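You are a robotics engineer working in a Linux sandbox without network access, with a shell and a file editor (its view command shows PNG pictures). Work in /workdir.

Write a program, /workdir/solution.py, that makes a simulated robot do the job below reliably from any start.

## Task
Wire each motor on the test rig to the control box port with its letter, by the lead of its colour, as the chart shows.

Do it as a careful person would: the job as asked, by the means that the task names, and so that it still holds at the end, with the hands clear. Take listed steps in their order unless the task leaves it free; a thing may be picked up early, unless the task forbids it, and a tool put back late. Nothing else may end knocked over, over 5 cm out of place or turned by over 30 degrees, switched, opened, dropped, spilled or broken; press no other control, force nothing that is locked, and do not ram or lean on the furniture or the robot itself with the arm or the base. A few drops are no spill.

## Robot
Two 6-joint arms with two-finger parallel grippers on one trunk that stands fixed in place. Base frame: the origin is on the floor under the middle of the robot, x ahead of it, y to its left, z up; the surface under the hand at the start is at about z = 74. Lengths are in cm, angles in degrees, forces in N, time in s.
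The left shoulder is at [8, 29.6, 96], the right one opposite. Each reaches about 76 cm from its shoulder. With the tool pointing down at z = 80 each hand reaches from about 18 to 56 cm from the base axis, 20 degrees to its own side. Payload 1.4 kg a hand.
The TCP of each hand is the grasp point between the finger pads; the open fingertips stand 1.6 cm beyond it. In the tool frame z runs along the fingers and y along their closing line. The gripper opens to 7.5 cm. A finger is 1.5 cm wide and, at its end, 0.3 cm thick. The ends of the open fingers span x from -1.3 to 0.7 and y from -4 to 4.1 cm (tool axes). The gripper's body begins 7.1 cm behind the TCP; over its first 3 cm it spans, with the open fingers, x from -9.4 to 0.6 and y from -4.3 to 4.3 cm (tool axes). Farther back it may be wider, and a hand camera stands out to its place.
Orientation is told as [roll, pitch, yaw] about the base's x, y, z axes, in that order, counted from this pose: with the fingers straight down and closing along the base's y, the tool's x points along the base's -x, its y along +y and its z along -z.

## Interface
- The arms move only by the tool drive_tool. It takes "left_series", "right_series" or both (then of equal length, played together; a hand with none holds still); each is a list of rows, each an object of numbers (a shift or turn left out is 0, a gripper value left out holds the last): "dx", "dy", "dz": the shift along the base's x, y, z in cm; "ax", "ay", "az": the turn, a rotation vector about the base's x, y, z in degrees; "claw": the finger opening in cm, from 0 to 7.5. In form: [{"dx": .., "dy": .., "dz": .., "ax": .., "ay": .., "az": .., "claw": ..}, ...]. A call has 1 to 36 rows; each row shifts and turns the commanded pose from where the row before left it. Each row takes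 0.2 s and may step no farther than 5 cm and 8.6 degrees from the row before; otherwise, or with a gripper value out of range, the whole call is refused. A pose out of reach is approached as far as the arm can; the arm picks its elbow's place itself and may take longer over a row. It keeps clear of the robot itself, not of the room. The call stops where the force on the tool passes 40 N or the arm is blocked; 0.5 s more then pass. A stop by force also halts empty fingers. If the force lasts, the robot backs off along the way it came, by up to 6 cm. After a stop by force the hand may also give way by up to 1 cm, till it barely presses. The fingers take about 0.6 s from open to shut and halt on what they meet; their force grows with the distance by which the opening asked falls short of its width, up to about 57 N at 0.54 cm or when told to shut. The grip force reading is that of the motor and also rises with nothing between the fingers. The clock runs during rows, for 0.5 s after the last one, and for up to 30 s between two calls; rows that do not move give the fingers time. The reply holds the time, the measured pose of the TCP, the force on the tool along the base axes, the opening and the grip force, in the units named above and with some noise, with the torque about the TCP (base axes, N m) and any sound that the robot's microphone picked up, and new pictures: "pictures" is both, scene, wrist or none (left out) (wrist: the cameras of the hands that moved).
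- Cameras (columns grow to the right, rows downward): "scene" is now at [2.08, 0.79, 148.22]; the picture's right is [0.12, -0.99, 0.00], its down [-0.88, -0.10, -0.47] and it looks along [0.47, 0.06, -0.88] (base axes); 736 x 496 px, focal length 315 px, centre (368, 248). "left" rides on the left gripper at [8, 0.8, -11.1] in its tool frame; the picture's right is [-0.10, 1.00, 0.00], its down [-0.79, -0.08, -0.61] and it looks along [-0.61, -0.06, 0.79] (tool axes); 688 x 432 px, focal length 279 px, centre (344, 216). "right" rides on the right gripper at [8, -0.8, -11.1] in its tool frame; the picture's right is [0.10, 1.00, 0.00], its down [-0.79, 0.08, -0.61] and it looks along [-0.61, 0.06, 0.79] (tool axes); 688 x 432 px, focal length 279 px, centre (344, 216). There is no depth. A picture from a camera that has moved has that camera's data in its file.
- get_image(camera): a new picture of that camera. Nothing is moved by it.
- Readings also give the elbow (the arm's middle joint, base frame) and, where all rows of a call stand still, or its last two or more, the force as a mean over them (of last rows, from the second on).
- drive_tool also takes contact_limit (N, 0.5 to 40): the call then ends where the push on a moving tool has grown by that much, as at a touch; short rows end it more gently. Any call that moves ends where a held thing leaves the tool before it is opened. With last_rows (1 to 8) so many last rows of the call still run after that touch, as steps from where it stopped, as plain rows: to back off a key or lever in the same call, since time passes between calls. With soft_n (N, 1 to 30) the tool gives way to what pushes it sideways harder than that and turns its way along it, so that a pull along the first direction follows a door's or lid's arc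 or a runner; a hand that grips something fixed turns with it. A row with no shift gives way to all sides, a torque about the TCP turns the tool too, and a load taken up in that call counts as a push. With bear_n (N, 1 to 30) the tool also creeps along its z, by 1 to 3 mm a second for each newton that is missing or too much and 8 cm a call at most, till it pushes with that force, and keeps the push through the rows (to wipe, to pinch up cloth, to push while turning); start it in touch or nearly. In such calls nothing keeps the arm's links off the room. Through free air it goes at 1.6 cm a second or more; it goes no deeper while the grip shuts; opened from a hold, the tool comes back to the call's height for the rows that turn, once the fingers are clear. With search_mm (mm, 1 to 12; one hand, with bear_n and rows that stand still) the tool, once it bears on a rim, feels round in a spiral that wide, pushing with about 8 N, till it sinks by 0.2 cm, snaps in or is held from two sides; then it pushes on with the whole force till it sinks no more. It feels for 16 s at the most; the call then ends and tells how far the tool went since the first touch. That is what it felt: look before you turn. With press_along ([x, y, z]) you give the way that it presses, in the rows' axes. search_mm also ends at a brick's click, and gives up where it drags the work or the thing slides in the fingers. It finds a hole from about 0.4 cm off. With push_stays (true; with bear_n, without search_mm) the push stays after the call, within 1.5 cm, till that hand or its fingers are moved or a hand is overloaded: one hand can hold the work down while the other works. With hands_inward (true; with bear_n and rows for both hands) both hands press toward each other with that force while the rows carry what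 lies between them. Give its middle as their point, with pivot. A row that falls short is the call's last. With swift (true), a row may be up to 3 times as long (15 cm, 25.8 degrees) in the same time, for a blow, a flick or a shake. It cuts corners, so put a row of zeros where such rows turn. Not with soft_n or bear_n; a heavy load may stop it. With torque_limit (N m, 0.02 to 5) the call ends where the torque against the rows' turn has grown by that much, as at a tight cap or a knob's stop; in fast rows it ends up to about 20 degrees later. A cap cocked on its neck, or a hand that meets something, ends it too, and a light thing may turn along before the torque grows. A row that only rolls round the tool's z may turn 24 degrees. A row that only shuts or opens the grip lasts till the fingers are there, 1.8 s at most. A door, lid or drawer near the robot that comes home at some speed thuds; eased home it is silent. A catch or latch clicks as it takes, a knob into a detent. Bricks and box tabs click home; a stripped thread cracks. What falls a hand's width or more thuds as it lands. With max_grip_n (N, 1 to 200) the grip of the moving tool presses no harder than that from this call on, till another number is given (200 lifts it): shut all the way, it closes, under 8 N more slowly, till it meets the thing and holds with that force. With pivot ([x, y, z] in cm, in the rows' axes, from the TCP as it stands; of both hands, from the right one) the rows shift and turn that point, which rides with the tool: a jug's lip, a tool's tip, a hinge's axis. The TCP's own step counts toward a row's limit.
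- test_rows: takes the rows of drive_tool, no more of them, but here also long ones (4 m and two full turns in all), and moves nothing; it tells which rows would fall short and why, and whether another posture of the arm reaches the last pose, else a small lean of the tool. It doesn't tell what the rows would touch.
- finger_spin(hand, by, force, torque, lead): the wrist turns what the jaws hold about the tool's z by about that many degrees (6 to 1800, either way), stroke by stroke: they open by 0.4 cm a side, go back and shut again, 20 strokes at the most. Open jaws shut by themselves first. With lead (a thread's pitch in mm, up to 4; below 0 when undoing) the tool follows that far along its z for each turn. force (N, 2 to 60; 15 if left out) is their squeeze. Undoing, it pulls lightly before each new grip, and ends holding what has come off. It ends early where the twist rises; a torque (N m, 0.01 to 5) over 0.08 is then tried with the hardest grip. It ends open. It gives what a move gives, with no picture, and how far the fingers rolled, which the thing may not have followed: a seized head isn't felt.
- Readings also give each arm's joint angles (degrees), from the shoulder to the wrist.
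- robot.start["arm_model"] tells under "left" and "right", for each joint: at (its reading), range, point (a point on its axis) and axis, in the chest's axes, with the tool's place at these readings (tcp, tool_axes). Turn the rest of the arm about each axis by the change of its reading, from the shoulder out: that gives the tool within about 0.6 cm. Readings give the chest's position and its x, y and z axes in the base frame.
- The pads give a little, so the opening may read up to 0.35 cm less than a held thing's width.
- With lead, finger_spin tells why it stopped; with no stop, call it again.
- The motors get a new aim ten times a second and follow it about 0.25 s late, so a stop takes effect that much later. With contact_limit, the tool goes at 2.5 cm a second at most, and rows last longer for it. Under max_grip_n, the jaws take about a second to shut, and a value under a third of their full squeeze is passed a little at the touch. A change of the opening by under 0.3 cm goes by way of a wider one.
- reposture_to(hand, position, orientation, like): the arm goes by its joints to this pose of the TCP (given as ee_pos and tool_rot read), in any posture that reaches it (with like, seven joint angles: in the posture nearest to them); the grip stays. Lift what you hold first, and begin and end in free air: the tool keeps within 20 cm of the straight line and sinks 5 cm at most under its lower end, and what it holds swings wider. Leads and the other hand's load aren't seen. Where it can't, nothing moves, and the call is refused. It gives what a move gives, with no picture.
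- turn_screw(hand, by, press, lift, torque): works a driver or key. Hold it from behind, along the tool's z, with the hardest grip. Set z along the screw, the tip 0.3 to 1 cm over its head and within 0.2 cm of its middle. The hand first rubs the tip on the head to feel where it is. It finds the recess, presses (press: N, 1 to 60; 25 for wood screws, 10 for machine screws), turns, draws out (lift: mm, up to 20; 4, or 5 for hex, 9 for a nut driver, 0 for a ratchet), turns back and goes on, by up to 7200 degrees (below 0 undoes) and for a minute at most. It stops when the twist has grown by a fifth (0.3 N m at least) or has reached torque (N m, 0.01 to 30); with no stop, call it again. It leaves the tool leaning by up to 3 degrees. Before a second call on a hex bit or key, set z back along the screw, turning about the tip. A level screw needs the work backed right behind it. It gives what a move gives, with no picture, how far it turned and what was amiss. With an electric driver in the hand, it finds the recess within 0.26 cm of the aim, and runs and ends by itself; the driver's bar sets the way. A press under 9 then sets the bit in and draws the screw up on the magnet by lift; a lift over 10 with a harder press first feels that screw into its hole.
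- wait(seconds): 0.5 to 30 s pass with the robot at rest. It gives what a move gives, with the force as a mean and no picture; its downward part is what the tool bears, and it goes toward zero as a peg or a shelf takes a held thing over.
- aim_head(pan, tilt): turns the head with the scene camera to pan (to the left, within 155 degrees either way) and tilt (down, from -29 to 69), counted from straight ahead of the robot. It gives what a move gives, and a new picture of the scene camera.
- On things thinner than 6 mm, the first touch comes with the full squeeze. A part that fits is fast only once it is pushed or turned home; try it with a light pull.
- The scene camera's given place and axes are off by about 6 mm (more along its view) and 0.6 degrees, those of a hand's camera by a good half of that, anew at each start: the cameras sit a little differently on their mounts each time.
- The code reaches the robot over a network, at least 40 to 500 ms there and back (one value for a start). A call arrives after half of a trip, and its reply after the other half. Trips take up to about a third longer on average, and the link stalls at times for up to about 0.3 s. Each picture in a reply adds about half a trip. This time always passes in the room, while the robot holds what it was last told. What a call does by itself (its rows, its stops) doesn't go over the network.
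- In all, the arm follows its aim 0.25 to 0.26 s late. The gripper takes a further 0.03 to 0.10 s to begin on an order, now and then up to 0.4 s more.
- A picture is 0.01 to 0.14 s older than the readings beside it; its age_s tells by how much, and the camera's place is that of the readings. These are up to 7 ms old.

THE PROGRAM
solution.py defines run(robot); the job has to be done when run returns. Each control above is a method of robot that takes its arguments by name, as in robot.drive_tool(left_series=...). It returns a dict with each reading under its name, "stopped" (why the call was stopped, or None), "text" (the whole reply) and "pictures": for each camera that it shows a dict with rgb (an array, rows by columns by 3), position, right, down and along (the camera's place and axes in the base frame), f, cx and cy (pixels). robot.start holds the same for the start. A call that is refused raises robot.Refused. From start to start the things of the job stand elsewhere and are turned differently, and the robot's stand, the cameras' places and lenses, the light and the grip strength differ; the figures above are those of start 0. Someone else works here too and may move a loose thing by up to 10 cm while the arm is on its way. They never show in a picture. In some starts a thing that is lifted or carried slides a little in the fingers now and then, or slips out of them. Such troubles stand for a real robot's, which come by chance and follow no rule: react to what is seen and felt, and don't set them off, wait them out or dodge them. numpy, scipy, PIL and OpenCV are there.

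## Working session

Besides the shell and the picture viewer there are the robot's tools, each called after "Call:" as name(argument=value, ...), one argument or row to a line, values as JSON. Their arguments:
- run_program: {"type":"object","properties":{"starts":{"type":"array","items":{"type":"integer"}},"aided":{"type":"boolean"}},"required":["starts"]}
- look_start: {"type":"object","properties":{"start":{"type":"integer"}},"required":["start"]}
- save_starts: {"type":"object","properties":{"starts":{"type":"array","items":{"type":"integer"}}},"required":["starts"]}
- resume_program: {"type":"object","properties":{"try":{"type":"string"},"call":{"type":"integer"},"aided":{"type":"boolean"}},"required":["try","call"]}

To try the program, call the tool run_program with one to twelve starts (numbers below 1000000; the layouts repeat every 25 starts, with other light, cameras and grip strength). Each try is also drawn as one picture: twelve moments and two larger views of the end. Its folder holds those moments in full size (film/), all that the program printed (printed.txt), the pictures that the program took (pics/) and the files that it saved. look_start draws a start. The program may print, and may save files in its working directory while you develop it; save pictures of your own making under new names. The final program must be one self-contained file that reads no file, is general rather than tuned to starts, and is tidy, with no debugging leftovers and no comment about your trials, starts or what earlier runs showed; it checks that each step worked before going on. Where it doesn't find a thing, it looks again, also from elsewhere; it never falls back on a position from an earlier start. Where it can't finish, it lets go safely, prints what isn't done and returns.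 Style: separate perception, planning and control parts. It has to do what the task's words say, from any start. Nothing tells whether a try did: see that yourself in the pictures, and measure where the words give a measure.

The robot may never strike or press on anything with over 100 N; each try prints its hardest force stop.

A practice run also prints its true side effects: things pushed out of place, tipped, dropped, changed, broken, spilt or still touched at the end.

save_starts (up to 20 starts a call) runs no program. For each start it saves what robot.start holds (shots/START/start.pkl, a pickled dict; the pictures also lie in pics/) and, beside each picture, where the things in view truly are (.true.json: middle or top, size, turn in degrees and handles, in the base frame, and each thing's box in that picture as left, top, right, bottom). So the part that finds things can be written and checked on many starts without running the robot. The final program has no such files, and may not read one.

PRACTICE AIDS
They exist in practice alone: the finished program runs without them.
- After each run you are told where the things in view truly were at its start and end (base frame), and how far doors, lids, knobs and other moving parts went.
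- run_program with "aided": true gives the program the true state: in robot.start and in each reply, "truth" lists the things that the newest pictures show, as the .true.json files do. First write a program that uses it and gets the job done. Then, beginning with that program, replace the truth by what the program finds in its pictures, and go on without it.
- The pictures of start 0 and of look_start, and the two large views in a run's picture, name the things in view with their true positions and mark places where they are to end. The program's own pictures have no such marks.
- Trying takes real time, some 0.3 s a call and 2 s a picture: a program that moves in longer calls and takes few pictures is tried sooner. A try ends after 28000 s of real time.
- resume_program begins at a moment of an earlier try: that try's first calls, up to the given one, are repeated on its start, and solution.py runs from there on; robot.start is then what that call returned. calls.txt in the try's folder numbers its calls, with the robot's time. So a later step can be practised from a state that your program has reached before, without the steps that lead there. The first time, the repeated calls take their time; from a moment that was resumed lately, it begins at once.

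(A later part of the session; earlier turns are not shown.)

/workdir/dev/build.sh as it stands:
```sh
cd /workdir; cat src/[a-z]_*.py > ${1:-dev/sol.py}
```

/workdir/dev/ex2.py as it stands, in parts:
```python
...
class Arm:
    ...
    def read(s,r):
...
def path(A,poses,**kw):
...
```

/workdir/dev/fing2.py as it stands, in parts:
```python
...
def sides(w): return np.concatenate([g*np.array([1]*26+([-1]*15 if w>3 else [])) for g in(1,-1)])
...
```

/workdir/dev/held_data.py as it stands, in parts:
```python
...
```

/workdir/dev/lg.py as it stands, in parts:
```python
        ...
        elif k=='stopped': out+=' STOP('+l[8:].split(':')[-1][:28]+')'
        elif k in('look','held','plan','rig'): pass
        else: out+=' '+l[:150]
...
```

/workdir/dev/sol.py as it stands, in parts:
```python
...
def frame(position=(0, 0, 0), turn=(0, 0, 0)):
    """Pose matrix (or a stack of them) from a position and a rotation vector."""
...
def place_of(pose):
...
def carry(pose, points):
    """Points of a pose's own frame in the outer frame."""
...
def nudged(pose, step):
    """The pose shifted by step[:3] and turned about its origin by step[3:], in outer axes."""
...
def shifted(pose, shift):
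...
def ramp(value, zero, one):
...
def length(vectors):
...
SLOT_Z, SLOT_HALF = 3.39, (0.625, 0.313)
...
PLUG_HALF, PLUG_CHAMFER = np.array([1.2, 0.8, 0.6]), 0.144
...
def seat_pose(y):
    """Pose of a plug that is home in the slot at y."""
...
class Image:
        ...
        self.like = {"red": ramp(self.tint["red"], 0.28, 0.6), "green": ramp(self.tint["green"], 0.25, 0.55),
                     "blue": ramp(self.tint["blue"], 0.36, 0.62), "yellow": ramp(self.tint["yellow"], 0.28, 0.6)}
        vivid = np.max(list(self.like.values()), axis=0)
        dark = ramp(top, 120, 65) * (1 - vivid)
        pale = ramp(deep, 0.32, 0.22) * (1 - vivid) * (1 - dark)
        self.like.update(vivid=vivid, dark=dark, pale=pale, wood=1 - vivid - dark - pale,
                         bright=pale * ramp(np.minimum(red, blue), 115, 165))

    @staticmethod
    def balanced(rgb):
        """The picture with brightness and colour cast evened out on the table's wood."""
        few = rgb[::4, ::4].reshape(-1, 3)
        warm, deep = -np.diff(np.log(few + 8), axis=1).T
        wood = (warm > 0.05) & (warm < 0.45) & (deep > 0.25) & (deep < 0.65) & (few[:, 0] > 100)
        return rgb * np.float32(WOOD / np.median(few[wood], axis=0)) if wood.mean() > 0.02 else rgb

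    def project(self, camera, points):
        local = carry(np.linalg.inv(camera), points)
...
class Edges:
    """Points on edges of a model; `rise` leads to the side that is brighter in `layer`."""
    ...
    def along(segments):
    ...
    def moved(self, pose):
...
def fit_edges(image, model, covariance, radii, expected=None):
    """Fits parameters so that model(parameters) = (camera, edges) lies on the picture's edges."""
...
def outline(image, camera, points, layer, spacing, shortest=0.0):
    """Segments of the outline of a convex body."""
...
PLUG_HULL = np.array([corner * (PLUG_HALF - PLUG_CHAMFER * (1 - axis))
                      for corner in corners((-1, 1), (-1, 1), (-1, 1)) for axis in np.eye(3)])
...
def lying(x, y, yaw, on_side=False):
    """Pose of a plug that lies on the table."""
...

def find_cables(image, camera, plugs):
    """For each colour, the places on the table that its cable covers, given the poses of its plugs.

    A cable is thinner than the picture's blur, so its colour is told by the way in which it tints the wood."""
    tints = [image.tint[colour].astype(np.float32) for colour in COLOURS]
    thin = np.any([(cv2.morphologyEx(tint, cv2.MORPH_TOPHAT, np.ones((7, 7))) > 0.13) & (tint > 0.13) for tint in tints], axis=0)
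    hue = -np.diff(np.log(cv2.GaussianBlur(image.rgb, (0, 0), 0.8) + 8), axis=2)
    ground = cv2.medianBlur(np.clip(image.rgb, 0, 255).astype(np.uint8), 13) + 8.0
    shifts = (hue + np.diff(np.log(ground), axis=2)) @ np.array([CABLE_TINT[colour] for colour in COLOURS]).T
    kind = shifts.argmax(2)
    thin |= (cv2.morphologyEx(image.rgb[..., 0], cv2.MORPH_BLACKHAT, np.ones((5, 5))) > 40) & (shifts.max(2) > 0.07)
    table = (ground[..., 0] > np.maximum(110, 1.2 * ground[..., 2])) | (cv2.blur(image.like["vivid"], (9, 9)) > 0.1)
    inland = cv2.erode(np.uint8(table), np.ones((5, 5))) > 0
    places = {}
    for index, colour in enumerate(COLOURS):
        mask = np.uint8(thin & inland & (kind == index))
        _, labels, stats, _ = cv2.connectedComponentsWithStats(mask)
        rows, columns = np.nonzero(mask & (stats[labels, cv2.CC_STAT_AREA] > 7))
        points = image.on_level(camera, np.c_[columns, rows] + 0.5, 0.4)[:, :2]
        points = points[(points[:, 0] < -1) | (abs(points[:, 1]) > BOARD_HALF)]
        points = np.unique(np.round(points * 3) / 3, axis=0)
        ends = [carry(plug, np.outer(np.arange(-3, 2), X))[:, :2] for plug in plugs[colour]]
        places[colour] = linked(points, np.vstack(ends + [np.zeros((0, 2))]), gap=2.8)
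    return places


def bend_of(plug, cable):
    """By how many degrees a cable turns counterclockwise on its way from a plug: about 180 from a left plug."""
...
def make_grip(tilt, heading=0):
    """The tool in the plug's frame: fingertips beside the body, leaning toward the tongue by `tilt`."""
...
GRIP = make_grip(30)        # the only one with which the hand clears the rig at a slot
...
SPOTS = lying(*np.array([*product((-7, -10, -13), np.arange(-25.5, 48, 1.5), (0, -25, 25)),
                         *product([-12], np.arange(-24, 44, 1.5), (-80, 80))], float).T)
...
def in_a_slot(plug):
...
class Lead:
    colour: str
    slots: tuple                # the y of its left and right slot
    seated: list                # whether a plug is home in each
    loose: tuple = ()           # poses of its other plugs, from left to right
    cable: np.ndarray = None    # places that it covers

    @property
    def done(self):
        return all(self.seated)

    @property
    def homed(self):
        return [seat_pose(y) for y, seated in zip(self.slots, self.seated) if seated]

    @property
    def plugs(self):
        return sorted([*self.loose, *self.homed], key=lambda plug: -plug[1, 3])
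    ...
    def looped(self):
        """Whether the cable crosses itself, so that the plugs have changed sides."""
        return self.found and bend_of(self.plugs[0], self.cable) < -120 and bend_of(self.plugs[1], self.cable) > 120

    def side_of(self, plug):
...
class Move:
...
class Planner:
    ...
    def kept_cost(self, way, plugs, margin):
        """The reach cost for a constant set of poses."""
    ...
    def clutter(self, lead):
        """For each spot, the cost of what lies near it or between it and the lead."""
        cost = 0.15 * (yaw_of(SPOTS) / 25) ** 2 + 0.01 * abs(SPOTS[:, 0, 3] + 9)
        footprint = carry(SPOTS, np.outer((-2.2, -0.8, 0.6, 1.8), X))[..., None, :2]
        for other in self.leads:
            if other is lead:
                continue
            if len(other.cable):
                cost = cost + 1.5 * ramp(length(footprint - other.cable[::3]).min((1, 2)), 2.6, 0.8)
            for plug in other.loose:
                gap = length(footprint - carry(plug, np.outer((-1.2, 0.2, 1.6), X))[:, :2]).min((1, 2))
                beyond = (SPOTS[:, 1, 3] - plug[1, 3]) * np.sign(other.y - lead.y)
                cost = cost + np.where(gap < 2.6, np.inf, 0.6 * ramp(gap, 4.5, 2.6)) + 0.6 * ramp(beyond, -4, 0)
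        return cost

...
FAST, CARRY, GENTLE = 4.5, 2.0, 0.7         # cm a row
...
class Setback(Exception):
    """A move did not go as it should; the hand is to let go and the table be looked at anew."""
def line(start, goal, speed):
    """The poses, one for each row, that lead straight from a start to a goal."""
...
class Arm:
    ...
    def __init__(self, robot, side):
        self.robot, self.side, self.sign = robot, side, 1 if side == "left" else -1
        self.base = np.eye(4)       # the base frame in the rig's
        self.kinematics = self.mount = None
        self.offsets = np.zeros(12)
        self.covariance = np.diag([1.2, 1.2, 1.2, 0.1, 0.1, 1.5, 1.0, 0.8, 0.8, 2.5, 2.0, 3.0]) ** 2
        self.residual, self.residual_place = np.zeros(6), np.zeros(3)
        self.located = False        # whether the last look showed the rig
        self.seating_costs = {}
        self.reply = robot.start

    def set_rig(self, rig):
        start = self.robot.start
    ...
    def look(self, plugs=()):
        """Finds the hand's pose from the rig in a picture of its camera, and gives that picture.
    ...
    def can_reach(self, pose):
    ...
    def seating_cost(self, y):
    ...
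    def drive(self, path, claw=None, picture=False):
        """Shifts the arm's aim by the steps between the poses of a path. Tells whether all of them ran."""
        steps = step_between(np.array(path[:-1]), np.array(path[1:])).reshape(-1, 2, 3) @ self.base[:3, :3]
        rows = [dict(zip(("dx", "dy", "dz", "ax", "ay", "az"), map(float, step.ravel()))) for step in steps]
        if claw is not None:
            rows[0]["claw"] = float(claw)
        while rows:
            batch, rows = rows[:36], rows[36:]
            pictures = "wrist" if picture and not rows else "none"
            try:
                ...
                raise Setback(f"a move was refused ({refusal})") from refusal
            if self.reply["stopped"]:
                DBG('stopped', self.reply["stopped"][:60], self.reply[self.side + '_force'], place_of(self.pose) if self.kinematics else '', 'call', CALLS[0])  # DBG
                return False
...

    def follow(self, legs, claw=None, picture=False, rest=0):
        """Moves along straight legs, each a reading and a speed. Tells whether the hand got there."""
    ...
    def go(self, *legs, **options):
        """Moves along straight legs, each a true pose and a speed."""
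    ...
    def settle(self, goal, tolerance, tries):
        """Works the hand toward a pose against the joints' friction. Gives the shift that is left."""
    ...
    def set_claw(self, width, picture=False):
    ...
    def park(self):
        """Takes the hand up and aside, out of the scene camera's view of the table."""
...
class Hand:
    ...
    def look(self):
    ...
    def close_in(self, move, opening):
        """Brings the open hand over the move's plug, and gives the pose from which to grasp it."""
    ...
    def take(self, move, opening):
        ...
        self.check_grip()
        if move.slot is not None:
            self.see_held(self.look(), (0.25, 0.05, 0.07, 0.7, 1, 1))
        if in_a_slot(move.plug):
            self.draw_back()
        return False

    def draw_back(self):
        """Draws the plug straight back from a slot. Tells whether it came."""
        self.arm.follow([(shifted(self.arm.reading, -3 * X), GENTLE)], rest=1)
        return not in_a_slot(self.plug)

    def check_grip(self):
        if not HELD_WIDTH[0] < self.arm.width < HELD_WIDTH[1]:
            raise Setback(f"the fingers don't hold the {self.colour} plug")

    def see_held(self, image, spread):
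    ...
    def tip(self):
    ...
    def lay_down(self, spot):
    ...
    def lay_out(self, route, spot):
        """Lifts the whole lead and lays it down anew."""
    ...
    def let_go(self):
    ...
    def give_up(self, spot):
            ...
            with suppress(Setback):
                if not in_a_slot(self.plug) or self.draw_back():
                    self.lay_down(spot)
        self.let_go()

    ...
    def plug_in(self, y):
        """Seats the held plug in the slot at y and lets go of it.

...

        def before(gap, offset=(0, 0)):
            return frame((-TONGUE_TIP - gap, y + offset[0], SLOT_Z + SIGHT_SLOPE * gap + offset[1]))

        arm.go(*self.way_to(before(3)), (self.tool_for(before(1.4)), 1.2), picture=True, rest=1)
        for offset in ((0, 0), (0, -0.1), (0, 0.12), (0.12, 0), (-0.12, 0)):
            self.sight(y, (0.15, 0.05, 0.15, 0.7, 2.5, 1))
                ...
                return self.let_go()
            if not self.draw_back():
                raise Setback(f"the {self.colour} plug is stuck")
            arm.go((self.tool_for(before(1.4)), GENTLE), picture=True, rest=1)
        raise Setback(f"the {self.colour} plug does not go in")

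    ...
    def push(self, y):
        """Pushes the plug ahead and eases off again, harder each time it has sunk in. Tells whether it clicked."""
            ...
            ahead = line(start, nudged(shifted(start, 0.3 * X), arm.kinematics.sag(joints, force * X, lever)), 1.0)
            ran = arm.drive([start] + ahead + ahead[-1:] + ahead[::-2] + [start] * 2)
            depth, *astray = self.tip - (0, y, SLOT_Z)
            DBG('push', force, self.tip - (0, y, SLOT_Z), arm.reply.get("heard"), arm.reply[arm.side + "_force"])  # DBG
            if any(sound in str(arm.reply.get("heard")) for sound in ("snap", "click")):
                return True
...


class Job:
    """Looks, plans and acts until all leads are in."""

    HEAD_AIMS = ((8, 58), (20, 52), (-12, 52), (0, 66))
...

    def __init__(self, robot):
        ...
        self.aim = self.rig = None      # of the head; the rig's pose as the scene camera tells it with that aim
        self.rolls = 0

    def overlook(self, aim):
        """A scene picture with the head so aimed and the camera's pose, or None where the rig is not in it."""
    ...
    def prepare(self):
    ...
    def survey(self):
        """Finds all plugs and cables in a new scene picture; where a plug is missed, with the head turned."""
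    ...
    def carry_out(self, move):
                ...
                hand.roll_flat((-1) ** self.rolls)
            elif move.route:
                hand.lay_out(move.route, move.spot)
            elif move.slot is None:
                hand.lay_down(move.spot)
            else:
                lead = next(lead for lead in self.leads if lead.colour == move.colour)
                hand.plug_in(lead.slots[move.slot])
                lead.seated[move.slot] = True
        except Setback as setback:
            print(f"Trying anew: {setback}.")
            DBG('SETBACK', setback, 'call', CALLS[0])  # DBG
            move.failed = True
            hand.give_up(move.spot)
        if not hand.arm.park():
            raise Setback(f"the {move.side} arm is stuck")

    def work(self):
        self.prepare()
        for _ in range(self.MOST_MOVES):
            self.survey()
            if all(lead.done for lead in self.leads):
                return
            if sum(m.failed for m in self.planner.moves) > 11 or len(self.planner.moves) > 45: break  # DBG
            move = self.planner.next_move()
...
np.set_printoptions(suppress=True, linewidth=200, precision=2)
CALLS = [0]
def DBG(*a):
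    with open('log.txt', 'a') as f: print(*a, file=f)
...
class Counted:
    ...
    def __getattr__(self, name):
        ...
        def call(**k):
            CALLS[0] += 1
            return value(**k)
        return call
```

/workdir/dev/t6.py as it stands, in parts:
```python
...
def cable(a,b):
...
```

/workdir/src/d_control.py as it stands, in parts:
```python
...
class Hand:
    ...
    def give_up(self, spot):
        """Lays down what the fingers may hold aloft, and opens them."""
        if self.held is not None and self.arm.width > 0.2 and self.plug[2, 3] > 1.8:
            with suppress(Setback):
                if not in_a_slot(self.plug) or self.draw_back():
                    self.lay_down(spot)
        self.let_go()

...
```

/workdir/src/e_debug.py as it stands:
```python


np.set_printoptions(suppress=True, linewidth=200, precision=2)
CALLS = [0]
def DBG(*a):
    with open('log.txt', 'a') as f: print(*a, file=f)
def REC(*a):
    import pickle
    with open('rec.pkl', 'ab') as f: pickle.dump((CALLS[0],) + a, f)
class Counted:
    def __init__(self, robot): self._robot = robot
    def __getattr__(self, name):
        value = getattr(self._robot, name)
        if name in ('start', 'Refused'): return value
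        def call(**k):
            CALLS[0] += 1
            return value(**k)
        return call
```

```bash
cd /workdir && python - <<'E'
import re
p='src/e_debug.py';s=open(p).read()
s=s.replace("            return value(**k)\n","            r = value(**k)\n            if r.get('heard') and ('snap' not in str(r['heard']) or k.get('claw') or not PUSHING[0]): DBG('HEARD', r['heard'], 'call', CALLS[0])\n            PUSHING[0] = False\n            return r\n").replace("CALLS = [0]\n","CALLS = [0]; PUSHING = [False]\n")
open(p,'w').write(s)
p='src/d_control.py';s=open(p).read()
s=s.replace("            ran = arm.drive([start] + ahead","            PUSHING[0] = True  # DBG\n            ran = arm.drive([start] + ahead")
open(p,'w').write(s)
p='src/b_perception.py';s=open(p).read()
s=s.replace('''def find_cables(image''','''def seat_error(image, camera, colour, y):
    """How far a hand's picture shows the rear of a plug off its place in a slot, or None where it is not seen."""
    pivot, rear = frame((0.3, y, SLOT_Z)), (-0.3 - 2 * PLUG_HALF[0]) * X
    local = np.linalg.inv(pivot) @ camera
    edges = Edges.along(outline(image, local, carry(np.linalg.inv(pivot) @ seat_pose(y), PLUG_HULL), colour, 0.15, 0.5))
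    fit = fit_edges(image, lambda step: (local, edges.moved(frame(step[:3], step[3:]))),
                    np.diag([0.2, 0.05, 0.05, 3, 6, 6]) ** 2, (6, 5, 4, 3, 2, 1.5))
    sight = rear - place_of(local)
    shift = carry(frame(fit.step[:3], fit.step[3:]), [rear])[0] - rear
    DBG('seat', colour, y, shift, round(length(np.cross(shift, sight)) / length(sight), 2), fit.matched, fit.visible, len(edges.points))  # DBG
    return length(np.cross(shift, sight)) / length(sight) if fit.matched > 0.55 * len(edges.points) else None


def find_cables(image''')
open(p,'w').write(s)
E
cat > dev/ex4.py <<'E'


def run(robot):
    robot = Counted(robot)
    job = Job(robot)
    job.prepare()
    for lead in job.leads:
        lead.seated = [True, True]
    job.survey()
    def inspect(side, ys, tilts=(10,)):
        hand = job.hands[side]; arm = hand.arm
        for y in ys:
            for tilt in tilts:
                goal = frame((-4, y, 8.5)) @ make_grip(tilt)
                DBG('view', side, y, tilt, arm.can_reach(goal))
                arm.go((shifted(goal, (-2, 0, 3)), FAST), (goal, CARRY), claw=7.5, picture=True, rest=1)
                image = hand.look()
                for lead in job.leads:
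                    for s in lead.slots:
                        if abs(s - y) < 9.5: seat_error(image, arm.camera, lead.colour, s)
        arm.park()
    inspect('left', (20, 11, 4.4, 0), (10, 25))
    inspect('right', (-4.4, -11, -20), (10, 25))
    hand = job.hands['left']; arm = hand.arm
    for colour, y in (('green', 2.2), ('red', 6.6)):
        move = Move(colour, 'left', seat_pose(y), GRIP, 0, lying(-8, y, 0), 1)
        grasp = hand.close_in(move, 3.0)
        arm.go((shifted(grasp, 1.6 * Z), 1.2), (grasp, GENTLE), rest=1)
        DBG('down', arm.settle(grasp, np.array([0.15, 0.1, 0.12]), tries=3))
        arm.set_claw(0, picture=True)
        hand.colour, hand.held = colour, np.linalg.inv(arm.pose) @ seat_pose(y)
        DBG('width', arm.width, arm.reply['left_force'])
        hand.look()
        if colour == 'green':
            DBG('clicked', hand.push(y))
            hand.let_go(); arm.park()
            inspect('left', (4.4,), (10, 25))
        else:
            start = arm.reading
            for k in range(12):
                arm.drive([start, shifted(start, -0.25 * X), shifted(start, -0.25 * X)])
                DBG('pull', k, hand.tip - (0, y, SLOT_Z), arm.reply['left_force'], arm.reply.get('heard'), arm.reply['text'][:0])
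                if hand.tip[0] < -0.3: break
            hand.draw_back()
            hand.see_held(hand.look(), (0.25, 0.05, 0.07, 0.7, 1, 1))
            hand.plug_in(y)
            arm.park()
            inspect('left', (4.4,), (10, 25))
E
sh dev/build.sh && cat dev/sol.py dev/ex4.py > solution.py && tail -1 runs/017_start1/calls.txt
```

```text
258 560.8 s get_image
```

Call:
resume_program(
  try="017_start1",
  call=258,
)

```text
start 1: the program ran to its end; ended at 729 s after 83 calls; force stops 0; side effects: none; picture: runs/018_start1/film.png
truly, at the start (base frame, cm): blue motor lead middle [31.1, 21.7, 74.3]; blue plug middle [40.5, 28.6, 74.6], turned -69.0 degrees; blue plug middle [42.7, 23.0, 74.6], turned -69.0 degrees; yellow motor lead middle [25.2, 4.6, 74.3]; yellow plug middle [36.0, 9.0, 74.6], turned -83.0 degrees; yellow plug middle [36.7, 3.0, 74.6], turned -83.0 degrees; green motor lead middle [28.4, -5.3, 74.3]; green plug middle [39.5, -1.7, 74.6], turned -87.0 degrees; green plug middle [39.8, -7.7, 74.6], turned -87.0 degrees; red motor lead middle [31.5, -17.6, 74.3]; red plug middle [42.5, -13.7, 74.6], turned -85.0 degrees; red plug middle [43.0, -19.7, 74.6], turned -85.0 degrees; wiring chart middle [66.9, -1.1, 83.8], turned -94.0 degrees
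truly, at the end (base frame, cm): blue motor lead middle [36.2, -10.0, 76.2]; blue plug middle [46.2, 0.8, 77.5], turned -89.0 degrees; blue plug middle [46.2, -21.0, 77.4], turned -90.0 degrees; yellow motor lead middle [35.1, -8.0, 75.7]; yellow plug middle [46.2, -3.6, 77.4], turned -90.0 degrees; yellow plug middle [46.2, -12.5, 77.4], turned -91.0 degrees; green motor lead middle [36.4, 16.2, 75.6]; green plug middle [46.2, 27.0, 77.4], turned -90.0 degrees; green plug middle [46.2, 5.2, 77.4], turned -90.0 degrees; red motor lead middle [35.1, 14.2, 75.8]; red plug middle [46.2, 18.5, 77.4], turned -90.0 degrees; red plug middle [46.2, 9.6, 77.4], turned -90.0 degrees
```

```bash
cd /workdir && grep -v "^held" runs/018_start1/log.txt | sed 's/  */ /g' | cut -c1-130 | awk '!/^look/ || 1' | sed 's/^look.*\] \([0-9]* [0-9]*\) call/ L \1 c/'
```

```text
rig [47.96 3.62 72.99] 0.62061644
 L 227 420 c 4
 L 209 415 c 6
survey r11 g11 b11 y11 call 8
view left 20 10 True
 L 98 143 c 9
seat red 15.5 [ 0.02 -0.05 0.01] 0.05 51 58 58
seat green 24.0 [ 0.06 -0.01 -0.13] 0.05 49 55 58
view left 20 25 True
 L 109 150 c 10
seat red 15.5 [ 0.06 -0.12 -0.05] 0.09 50 58 58
seat green 24.0 [ 0.07 -0.06 -0.13] 0.09 48 58 58
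view left 11 10 True
 L 129 179 c 11
seat red 15.5 [ 0.11 -0.12 -0.16] 0.16 46 51 58
seat red 6.6 [-0.01 -0.1 0.09] 0.13 47 53 58
seat green 2.2 [-0.04 0.12 0.06] 0.08 43 58 58
view left 11 25 True
 L 154 213 c 12
seat red 15.5 [ 0.06 -0.1 -0.05] 0.11 50 58 58
seat red 6.6 [ 0.01 -0.03 0.04] 0.05 52 58 58
seat green 2.2 [-0.12 0.25 0.15] 0.15 53 58 58
view left 4.4 10 True
 L 168 230 c 13
seat red 6.6 [ 0.09 -0.03 -0.11] 0.04 53 58 58
seat green 2.2 [ 0. 0.22 -0.04] 0.23 53 58 58
seat blue -2.2 [-0.04 -0.04 0.17] 0.11 40 45 58
view left 4.4 25 True
 L 186 260 c 14
seat red 6.6 [ 0.07 -0. -0.06] 0.01 53 58 58
seat green 2.2 [ 0.02 0.23 -0.01] 0.23 53 58 58
seat blue -2.2 [-0.01 -0.05 0.1 ] 0.1 54 58 58
view left 0 10 True
 L 170 238 c 15
seat red 6.6 [ 0.03 -0.02 0.03] 0.05 33 40 58
seat green 2.2 [ 0.03 0.31 -0.1 ] 0.3 53 58 58
seat blue -2.2 [ 0.08 -0.08 -0.05] 0.07 40 58 58
seat yellow -6.6 [-0.05 0.03 0.15] 0.06 35 40 58
view left 0 25 True
 L 186 262 c 16
seat red 6.6 [ 0.05 0.03 -0.03] 0.02 53 58 58
seat green 2.2 [-0.03 0.29 0.11] 0.3 53 58 58
seat blue -2.2 [ 0.09 -0.05 0. ] 0.07 55 58 58
seat yellow -6.6 [-0.01 -0.02 0.03] 0.03 52 58 58
view right -4.4 10 True
 L 152 230 c 18
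seat green 2.2 [-0.13 0.23 0.21] 0.3 36 42 58
seat blue -2.2 [ 0.08 0.03 -0.07] 0.02 53 58 58
seat yellow -6.6 [ 0.04 -0.03 -0.05] 0.03 53 58 58
view right -4.4 25 True
 L 182 259 c 19
seat green 2.2 [-0.08 0.27 0.19] 0.33 52 58 58
seat blue -2.2 [0.06 0.06 0.08] 0.11 49 58 58
seat yellow -6.6 [-0.02 0.01 0.06] 0.03 52 58 58
view right -11 10 True
 L 131 194 c 20
seat blue -2.2 [0.04 0.11 0.05] 0.13 45 58 58
seat yellow -6.6 [ 0.03 0.03 -0.02] 0.02 53 58 58
seat yellow -15.5 [0.01 0.05 0.04] 0.05 44 50 58
view right -11 25 True
 L 153 213 c 21
seat blue -2.2 [-0.04 -0. 0.21] 0.14 54 58 58
seat yellow -6.6 [-0.01 0.06 0.09] 0.1 51 58 58
seat yellow -15.5 [0.03 0.11 0.04] 0.11 52 58 58
view right -20 10 True
 L 94 144 c 22
seat blue -24.0 [ 0.07 -0.06 0.01] 0.08 43 50 58
seat yellow -15.5 [-0. -0.03 0.1 ] 0.06 43 51 58
view right -20 25 True
 L 100 147 c 23
seat blue -24.0 [ 0.06 -0.02 0.06] 0.09 53 58 58
seat yellow -15.5 [-0.01 -0.02 0.06] 0.04 46 58 58
 L 174 241 c 25
down [-0.05 0.09 -0.07]
width 1.48 [-0.8, 0.2, 1.7]
 L 149 192 c 27
touch [ 0.79 -0.1 -0.03]
push 7 [ 0.83 -0.08 -0.04] None [0.9, -1.0, 1.0]
push 15 [ 0.87 -0.14 -0.02] None [1.2, -0.9, 1.3]
push 21 [ 0.85 -0.15 -0.02] None [-0.8, 0.2, 0.3]
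push 26 [ 0.88 -0.04 -0.08] None [-1.1, 0.7, 2.2]
clicked False
view left 4.4 10 True
 L 172 237 c 34
seat red 6.6 [ 0.07 -0.03 -0.1 ] 0.04 53 58 58
seat green 2.2 [ 0.07 -0.11 -0.02] 0.11 41 58 58
seat blue -2.2 [-0.07 -0.04 0.18] 0.11 36 40 58
view left 4.4 25 True
 L 188 258 c 35
seat red 6.6 [ 0.08 0. -0.07] 0.0 51 58 58
seat green 2.2 [ 0.09 -0.1 -0.04] 0.09 39 58 58
seat blue -2.2 [-0. -0.04 0.1 ] 0.1 53 58 58
 L 165 235 c 37
down [0.01 0.01 0.02]
width 1.48 [-0.1, 0.2, -0.1]
 L 162 209 c 40
pull 0 [ 0.74 -0.14 -0.03] [-0.5, -0.3, 0.6] None 
pull 1 [ 0.74 -0.18 0.02] [5.8, -4.4, 0.6] None 
pull 2 [ 0.69 -0.25 -0.02] [3.7, -1.7, 0.4] None 
pull 3 [ 0.65 -0.29 0.04] [8.9, -3.5, 1.0] None 
pull 4 [ 0.65 -0.29 0.02] [4.1, -1.6, 0.0] None 
pull 5 [ 0.62 -0.3 0.03] [4.9, -2.3, 0.7] None 
pull 6 [ 0.6 -0.3 0. ] [7.3, -1.6, -0.4] None 
pull 7 [ 0.58 -0.31 0.01] [7.2, -3.0, -0.8] None 
pull 8 [ 0.56 -0.32 0.01] [7.3, -2.3, 0.7] None 
pull 9 [ 0.53 -0.33 0.07] [9.6, -1.9, -0.9] None 
pull 10 [ 0.49 -0.32 0.06] [9.0, -2.2, -3.4] None 
pull 11 [ 0.42 -0.34 0.04] [11.5, -2.1, -3.1] None 
HEARD pop call 53
lag [ 2.42 -0.29 0.01 -2.02 -4.18 1.35] [] call 53
 L 174 228 c 54
 L 171 219 c 55
 L 172 219 c 56
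aligned [ 0.09 0.04 -0. ] held [ 0.05 -0.06 0.11 -0.21 -1.43 0.02]
touch [-0. -0.01 -0.24]
push 7 [ 0.04 0.04 -0.22] None [-4.6, 2.8, -1.2]
 L 174 226 c 63
 L 160 213 c 64
aligned [-0.08 0.14 -0.04] held [ 0.04 -0.06 0.12 -0.15 -1.55 -0.03]
touch [ 0.06 0.05 -0.24]
push 7 [ 0.05 0.06 -0.47] None [0.7, -0.7, 0.3]
 L 169 222 c 72
 L 170 218 c 73
aligned [ 0.05 -0.02 0.02] held [ 0.05 -0.06 0.11 -0.2 -1.07 0.08]
touch [0.07 0.03 0.09]
push 7 [ 0.41 -0.03 0.11] None [4.3, -3.1, -0.6]
push 15 [ 0.73 -0.25 0.1 ] snap [1.7, -0.2, 0.9]
view left 4.4 10 True
 L 166 234 c 81
seat red 6.6 [ 0.06 -0.04 -0.03] 0.06 53 58 58
seat green 2.2 [ 0.08 -0.13 -0.04] 0.12 41 58 58
seat blue -2.2 [-0.02 -0.08 0.08] 0.11 44 50 58
view left 4.4 25 True
 L 182 258 c 82
seat red 6.6 [ 0.09 0.01 -0.05] 0.02 53 58 58
seat green 2.2 [ 0.09 -0.07 -0.07] 0.05 45 58 58
seat blue -2.2 [-0.03 -0.04 0.1 ] 0.09 51 57 58
```

```bash
cd /workdir && cp dev/sol.py dev/sol_017.py && python - <<'E'
def sub(p,pairs):
    s=open(p).read()
    for a,b in pairs:
        assert s.count(a)==1,(a,s.count(a));s=s.replace(a,b)
    open(p,'w').write(s)
sub('src/c_planning.py',[
('''            for plug in other.loose:
                gap = length(footprint''','''            raised = other.cable[other.cable[:, 0] > -10]
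            if any(other.seated) and len(raised):       # a finger that meets the cable here levers its plug askew
                near = ramp(length(footprint[:, :3] - raised).min(1), 3.2, 1.6) * ramp(raised[:, 0], -10, -6)
                cost = cost + 3 * near.max(1)
            for plug in other.loose:
                gap = length(footprint'''),
('''        return self.found and bend_of(self.plugs[0], self.cable) < -120 and bend_of(self.plugs[1], self.cable) > 120
''','''        if not self.found:
            return False
        left, right = (bend_of(plug, self.cable) for plug in self.plugs)
        return left < -120 and right > 120 or min(abs(left), abs(right)) > 250
'''),
('''        """Whether the cable crosses itself, so that the plugs have changed sides."""''','''        """Whether the cable crosses itself: its plugs have changed sides, or it bends nearly all the way round."""'''),
])
sub('src/d_control.py',[
('''        self.seating_costs = {}
        self.reply = robot.start
''','''        self.seating_costs = {}
        self.reply = robot.start
        self.pops = 0               # how often a plug was heard to come out of its catch
'''),
('''            if self.reply["stopped"]:
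''','''            self.pops += self.heard("pop")
            if self.reply["stopped"]:
'''),
('''    @property
    def pose(self):
        return nudged(self.reading''','''    def heard(self, *sounds):
        return any(sound in str(self.reply.get("heard")) for sound in sounds)

    @property
    def pose(self):
        return nudged(self.reading'''),
('''            if any(sound in str(arm.reply.get("heard")) for sound in ("snap", "click")):''','''            if arm.heard("snap", "click"):'''),
('''        if move.slot is not None:
            self.see_held(self.look(), (0.25, 0.05, 0.07, 0.7, 1, 1))
        if in_a_slot(move.plug):
            self.draw_back()
        return False

    def draw_back(self):
        """Draws the plug straight back from a slot. Tells whether it came."""
        self.arm.follow([(shifted(self.arm.reading, -3 * X), GENTLE)], rest=1)
        return not in_a_slot(self.plug)
''','''        if move.slot is not None:
            self.see_held(self.look(), (0.25, 0.05, 0.07, 0.7, 1, 1))
        return False

    def draw_back(self):
        """Draws the plug straight back if it is at a slot."""
        arm, pops = self.arm, self.arm.pops
        for distance in (3, 1.5, 1.5):
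            if in_a_slot(self.plug):
                arm.follow([(shifted(arm.reading, -distance * X), GENTLE)], rest=1)
        arm.pops = pops
        if in_a_slot(self.plug):
            raise Setback(f"the {self.colour} plug is stuck")
'''),
('''                if not in_a_slot(self.plug) or self.draw_back():
                    self.lay_down(spot)
''','''                self.draw_back()
                self.lay_down(spot)
'''),
('''            if not self.draw_back():
                raise Setback(f"the {self.colour} plug is stuck")
''','''            self.draw_back()
'''),
('''        def before(gap, offset=(0, 0)):''','''        def before(gap, offset=(0, 0.04)):'''),
('''        for offset in ((0, 0), (0, -0.1), (0, 0.12), (0.12, 0), (-0.12, 0)):''','''        for offset in ((0, 0.04), (0, 0.1), (0, -0.1), (0.12, 0.04), (-0.12, 0.04)):'''),
('''

class Job:''','''
    def holds_fast(self):
        """Whether the plug stays in its slot under a light pull."""
        arm, first = self.arm, self.tip[0]
        back = line(arm.reading, shifted(arm.reading, -X), 0.5)
        arm.drive([arm.reading] + back + back[-1:])
        came = first - self.tip[0]
        DBG('tug', came)  # DBG
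        arm.drive(back[::-1] + [shifted(back[-1], X)])
        return came < 0.45

    def press_home(self, y):
        """Sets the plug that is held in the slot at y straight and makes sure that it is fast."""
        if self.push(y) or self.holds_fast():
            return self.let_go()
        self.draw_back()
        self.plug_in(y)

    def inspect(self, slots):
        """Those of two neighbouring slots, each a lead and a y, where the camera does not show a plug straight and home."""
        arm = self.arm
        view = frame((-4, np.mean([y for _, y in slots]), 8.5)) @ make_grip(25)
        arm.go((shifted(view, (-1, 0, 3)), FAST), (view, CARRY), claw=7.5, picture=True, rest=1)
        image = self.look()
        errors = [seat_error(image, arm.camera, lead.colour, y) for lead, y in slots]
        return [slot for slot, error in zip(slots, errors) if not arm.located or error is None or error > 0.2]


class Job:'''),
('''            elif move.route:
                hand.lay_out(move.route, move.spot)
            elif move.slot is None:
                hand.lay_down(move.spot)
            else:
                lead = next(lead for lead in self.leads if lead.colour == move.colour)
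                hand.plug_in(lead.slots[move.slot])
                lead.seated[move.slot] = True
''','''            elif move.route:
                hand.draw_back()
                hand.lay_out(move.route, move.spot)
            elif move.slot is None:
                hand.draw_back()
                hand.lay_down(move.spot)
            else:
                lead = next(lead for lead in self.leads if lead.colour == move.colour)
                y = lead.slots[move.slot]
                lead.seated[move.slot] = False
                if in_a_slot(move.plug) and abs(move.plug[1, 3] - y) < 1:
                    hand.press_home(y)
                else:
                    hand.draw_back()
                    hand.plug_in(y)
                lead.seated[move.slot] = True
'''),
('''        if not hand.arm.park():
            raise Setback(f"the {move.side} arm is stuck")

    def work(self):
        self.prepare()
        for _ in range(self.MOST_MOVES):
            self.survey()
            if all(lead.done for lead in self.leads):
                return
''','''        self.retire(hand.arm)

    def retire(self, arm):
        if not arm.park():
            raise Setback(f"the {arm.side} arm is stuck")
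        if arm.pops:
            arm.pops = 0
            self.doubtful |= {y for lead in self.leads for y in np.compress(lead.seated, lead.slots)}

    def inspect(self):
        """Looks closely at all plugs, and presses home those that are in doubt. Tells whether none was."""
        slots = sorted(((lead, y) for lead in self.leads for y in lead.slots), key=lambda slot: -slot[1])
        for half in (slots[:4], slots[4:]):
            hand = self.hands[self.planner.side_for(half[1][1])]
            for pair in (half[:2], half[2:]):
                try:
                    unsure = hand.inspect(pair)
                except Setback:
                    unsure = pair
                self.doubtful |= {y for _, y in unsure if self.pressed.count(y) < 2}
            self.retire(hand.arm)
        to_press, self.doubtful = [(lead, y) for lead, y in slots if y in self.doubtful], set()
        for lead, y in to_press:
            self.pressed.append(y)
            self.carry_out(self.planner.pressing(lead, y))
        return not to_press

    def work(self):
        self.prepare()
        for _ in range(self.MOST_MOVES):
            self.survey()
            if all(lead.done for lead in self.leads):
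                if self.inspect():
                    return
                continue
'''),
('''        self.rolls = 0
''','''        self.rolls = 0
        self.doubtful, self.pressed = set(), []     # slots whose plugs may have come loose; those pressed home again
'''),
])
sub('src/c_planning.py',[
('''    @staticmethod
    def cheapest(options):''','''    def side_for(self, y):
        """The arm that reaches a slot best."""
        return min(self.arms, key=lambda side: self.arms[side].seating_cost(y) - 0.01 * self.arms[side].sign * y)

    def pressing(self, lead, y):
        """The move that presses home a plug that is in its slot."""
        side, plug = self.side_for(y), seat_pose(y)
        put = self.kept_cost((side, "usual"), SPOTS, margin=15) + self.clutter(lead) + 0.2 * length(place_of(SPOTS - plug))
        return Move(lead.colour, side, plug, GRIP, 0, SPOTS[put.argmin()], lead.slots.index(y))

    @staticmethod
    def cheapest(options):'''),
])
sub('dev/lg.py',[("elif k in('look','held','plan','rig'): pass","elif k=='seat': v=l.split('] ')[1].split();out+=f\" S{l.split()[2]}:{v[0]}\"+('' if int(v[1])>.55*int(v[3]) else '?')\n        elif k=='lag': pass\n        elif k in('look','held','plan','rig'): pass")])
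E
sh dev/build.sh && cat dev/t15.py
```

```text
from held_data import *
import time
sol.REC=lambda *a:None
def offline(f,s):
    st=pickle.load(open('shots/%d/start.pkl'%(s%25),'rb'));pic=load(f)
    class Rb:
        start=st
        def get_image(s,camera): return {'pictures':{'scene':pic}}
        def aim_head(s,**k): return {'pictures':{'scene':pic}}
    job=Job(Rb());job.HEAD_AIMS=job.HEAD_AIMS[:1];motors=motor_places(*job.overlook(job.HEAD_AIMS[0]))
    for colour,letter in LETTER_OF.items(): job.leads.append(Lead(colour,tuple(sorted((motors[colour],PORT_Y[letter]),reverse=True)),[True,True]))
    for a in job.arms.values(): a.set_rig(job.rig)
    job.planner=Planner(job.arms,job.leads);job.survey();return job
def show(m): return None if m is None else (m.colour,m.side,place_of(m.plug)[:2].round(),'lift' if m.route else m.slot,place_of(m.spot)[:2].round())
if __name__=='__main__':
  sol.DBG=lambda *a: print('  ',*a) if a[0] in('survey','plan layers') else None
  last=lambda d:sorted(glob.glob('runs/'+d+'/pics/*scene.png'))[-1]
  for f,s in [(last(d),int(d.split('start')[1])) for d in '013_start8 009_start16 013_start3 013_start9 009_start14 013_start10 015_start8 015_start16 015_start22 015_start0 014_start8'.split()]+[('runs/015_start8/pics/028_scene.png',8),('runs/015_start22/pics/010_scene.png',22)]:
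    print(f);job=offline(f,s);t=time.time()
    print('  ',[(l.colour[0],[int(bend_of(p,l.cable)) for p in l.plugs]) for l in job.leads])
    print('  ',show(job.planner.next_move()),round(time.time()-t,1))
```

```bash
cd /workdir && cat > dev/sub.py <<'E'
def sub(p,pairs):
    s=open(p).read()
    for a,b in pairs:
        assert s.count(a)==1,(a,s.count(a));s=s.replace(a,b)
    open(p,'w').write(s)
E
python - <<'E'
import sys;sys.path.insert(0,'dev')
from sub import sub
sub('src/d_control.py',[
('''        if self.held is not None and self.arm.width > 0.2 and self.plug[2, 3] > 1.8:
            with suppress(Setback):
                self.draw_back()
                self.lay_down(spot)
''','''        if self.held is not None and self.arm.width > 0.2 and self.plug[2, 3] > 1.8 and not in_a_slot(self.plug):
            with suppress(Setback):
                self.lay_down(spot)
'''),
('''                self.doubtful |= {y for _, y in unsure if self.pressed.count(y) < 2}
            self.retire(hand.arm)
        to_press, self.doubtful = [(lead, y) for lead, y in slots if y in self.doubtful], set()
        for lead, y in to_press:
            self.pressed.append(y)
            self.carry_out(self.planner.pressing(lead, y))
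        return not to_press
''','''                self.doubtful |= {y for _, y in unsure if self.pressed.count(y) < 2}
            self.retire(hand.arm)
        for lead, y in slots:
            if y in self.doubtful:
                move = self.planner.pressing(lead, y)
                self.carry_out(move)
                if not move.failed:
                    self.pressed.append(y)
                    self.doubtful.discard(y)
                return False
        return True
'''),
('''        """Looks closely at all plugs, and presses home those that are in doubt. Tells whether none was."""
        slots = sorted(((lead, y) for lead in self.leads for y in lead.slots), key=lambda slot: -slot[1])
        for half in (slots[:4], slots[4:]):
''','''        """Looks closely at all plugs, and presses home one that is in doubt. Tells whether none was."""
        slots = sorted(((lead, y) for lead in self.leads for y in lead.slots), key=lambda slot: -slot[1])
        for half in () if self.doubtful else (slots[:4], slots[4:]):
'''),
])
E
sh dev/build.sh && sh dev/build.sh solution.py && cd dev && python t15.py 2>&1 | grep -v survey | head -40
```

```text
Traceback (most recent call last):
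  File "/workdir/dev/t15.py", line 18, in <module>
    for f,s in [(last(d),int(d.split('start')[1])) for d in '013_start8 009_start16 013_start3 013_start9 009_start14 013_start10 015_start8 015_start16 015_start22 015_start0 014_start8'.split()]+[('runs/015_start8/pics/028_scene.png',8),('runs/015_start22/pics/010_scene.png',22)]:
                 ~~~~^^^
  File "/workdir/dev/t15.py", line 17, in <lambda>
    last=lambda d:sorted(glob.glob('runs/'+d+'/pics/*scene.png'))[-1]
                  ~~~~~~~~~~~~~~~~~~~~~~~~~~~~~~~~~~~~~~~~~~~~~~~^^^^
IndexError: list index out of range
```

```bash
cd /workdir && python dev/t15.py 2>&1 | grep -v survey | paste - - - - | sed 's/  */ /g; s/runs.//; s/.pics.[0-9]*_scene.png//' | cut -c1-250
```

```text
013_start8	 [('r', [180, -165]), ('g', [25, -105]), ('b', [175, -175]), ('y', [180, -165])]	 plan layers ['b<g', 'b<y', 'g<b', 'g<y', 'y<b', 'y<g']	 ('blue', 'left', array([-9., 24.]), 'lift', array([-7., 45.])) 1.0
009_start16	 [('r', [175, -165]), ('g', [180, -165]), ('b', [170, -195]), ('y', [-235, 220])]	 plan layers ['b<y', 'y<b']	 ('blue', 'left', array([-7., 25.]), 'lift', array([-7., 47.])) 0.8
013_start3	 [('r', [25, -10]), ('g', [175, -165]), ('b', [174, -170]), ('y', [175, -175])]	 plan layers ['g<r', 'r<g']	 ('blue', 'left', array([-6., 30.]), None, array([-7., 40.])) 0.4
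013_start9	 [('r', [185, -175]), ('g', [175, -170]), ('b', [175, -170]), ('y', [185, -170])]	 plan layers ['b<y', 'y<b']	 ('blue', 'left', array([-8., 20.]), 'lift', array([-7., 45.])) 0.9
009_start14	 [('r', [175, -165]), ('g', [175, -175]), ('b', [180, -170]), ('y', [170, -200])]	 plan layers []	 ('blue', 'left', array([-9., 27.]), None, array([-7., 40.])) 0.4
013_start10	 [('r', [175, -175]), ('g', [175, -170]), ('b', [15, -5]), ('y', [180, -170])]	 plan layers []	 ('blue', 'left', array([-11., 27.]), None, array([-7., 42.])) 0.4
015_start8	 [('r', [175, -170]), ('g', [0]), ('b', [120, -130]), ('y', [15, -280])]	 plan layers ['b<y', 'g<y', 'y<b', 'y<g']	 ('blue', 'left', array([-17., 31.]), 'lift', array([-7., 3.])) 0.9
015_start16	 [('r', [180, -170]), ('g', [175, -170]), ('b', [260, -89]), ('y', [135, -145])]	 plan layers []	 ('blue', 'left', array([-8., 19.]), None, array([-13., 34.])) 0.6
015_start22	 [('r', [175, -170]), ('g', [180, -165]), ('b', [270, -320]), ('y', [180, -160])]	 plan layers []	 ('blue', 'left', array([-16., 39.]), 'lift', array([-7., 45.])) 0.9
015_start0	 [('r', [180, -170]), ('g', [175, -170]), ('b', [-300, 275]), ('y', [130, -130])]	 plan layers []	 ('blue', 'left', array([-7., 48.]), 'lift', array([-7., 33.])) 0.7
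014_start8	 [('r', [185, -145]), ('g', [125, 15]), ('b', [145, -60]), ('y', [185, -170])]	 plan layers ['b<y', 'g<r', 'g<y', 'r<g', 'r<y', 'y<b', 'y<g', 'y<r']	 ('blue', 'right', array([-16., -6.]), 1, array([ -7., -20.])) 0.6
015_start8	 [('r', [175, -165]), ('g', [10, -140]), ('b', [130, -130]), ('y', [-25, 35])]	 plan layers ['b<y', 'g<y', 'y<b', 'y<g']	 ('blue', 'left', array([-7., 49.]), 'lift', array([-7., 47.])) 0.9
015_start22	 [('r', [180, -175]), ('g', [190, -175]), ('b', [180, -170]), ('y', [150, -190])]	 plan layers ['b<y', 'y<b']	 ('blue', 'left', array([-10., 28.]), 'lift', array([-7., 45.])) 0.9
```

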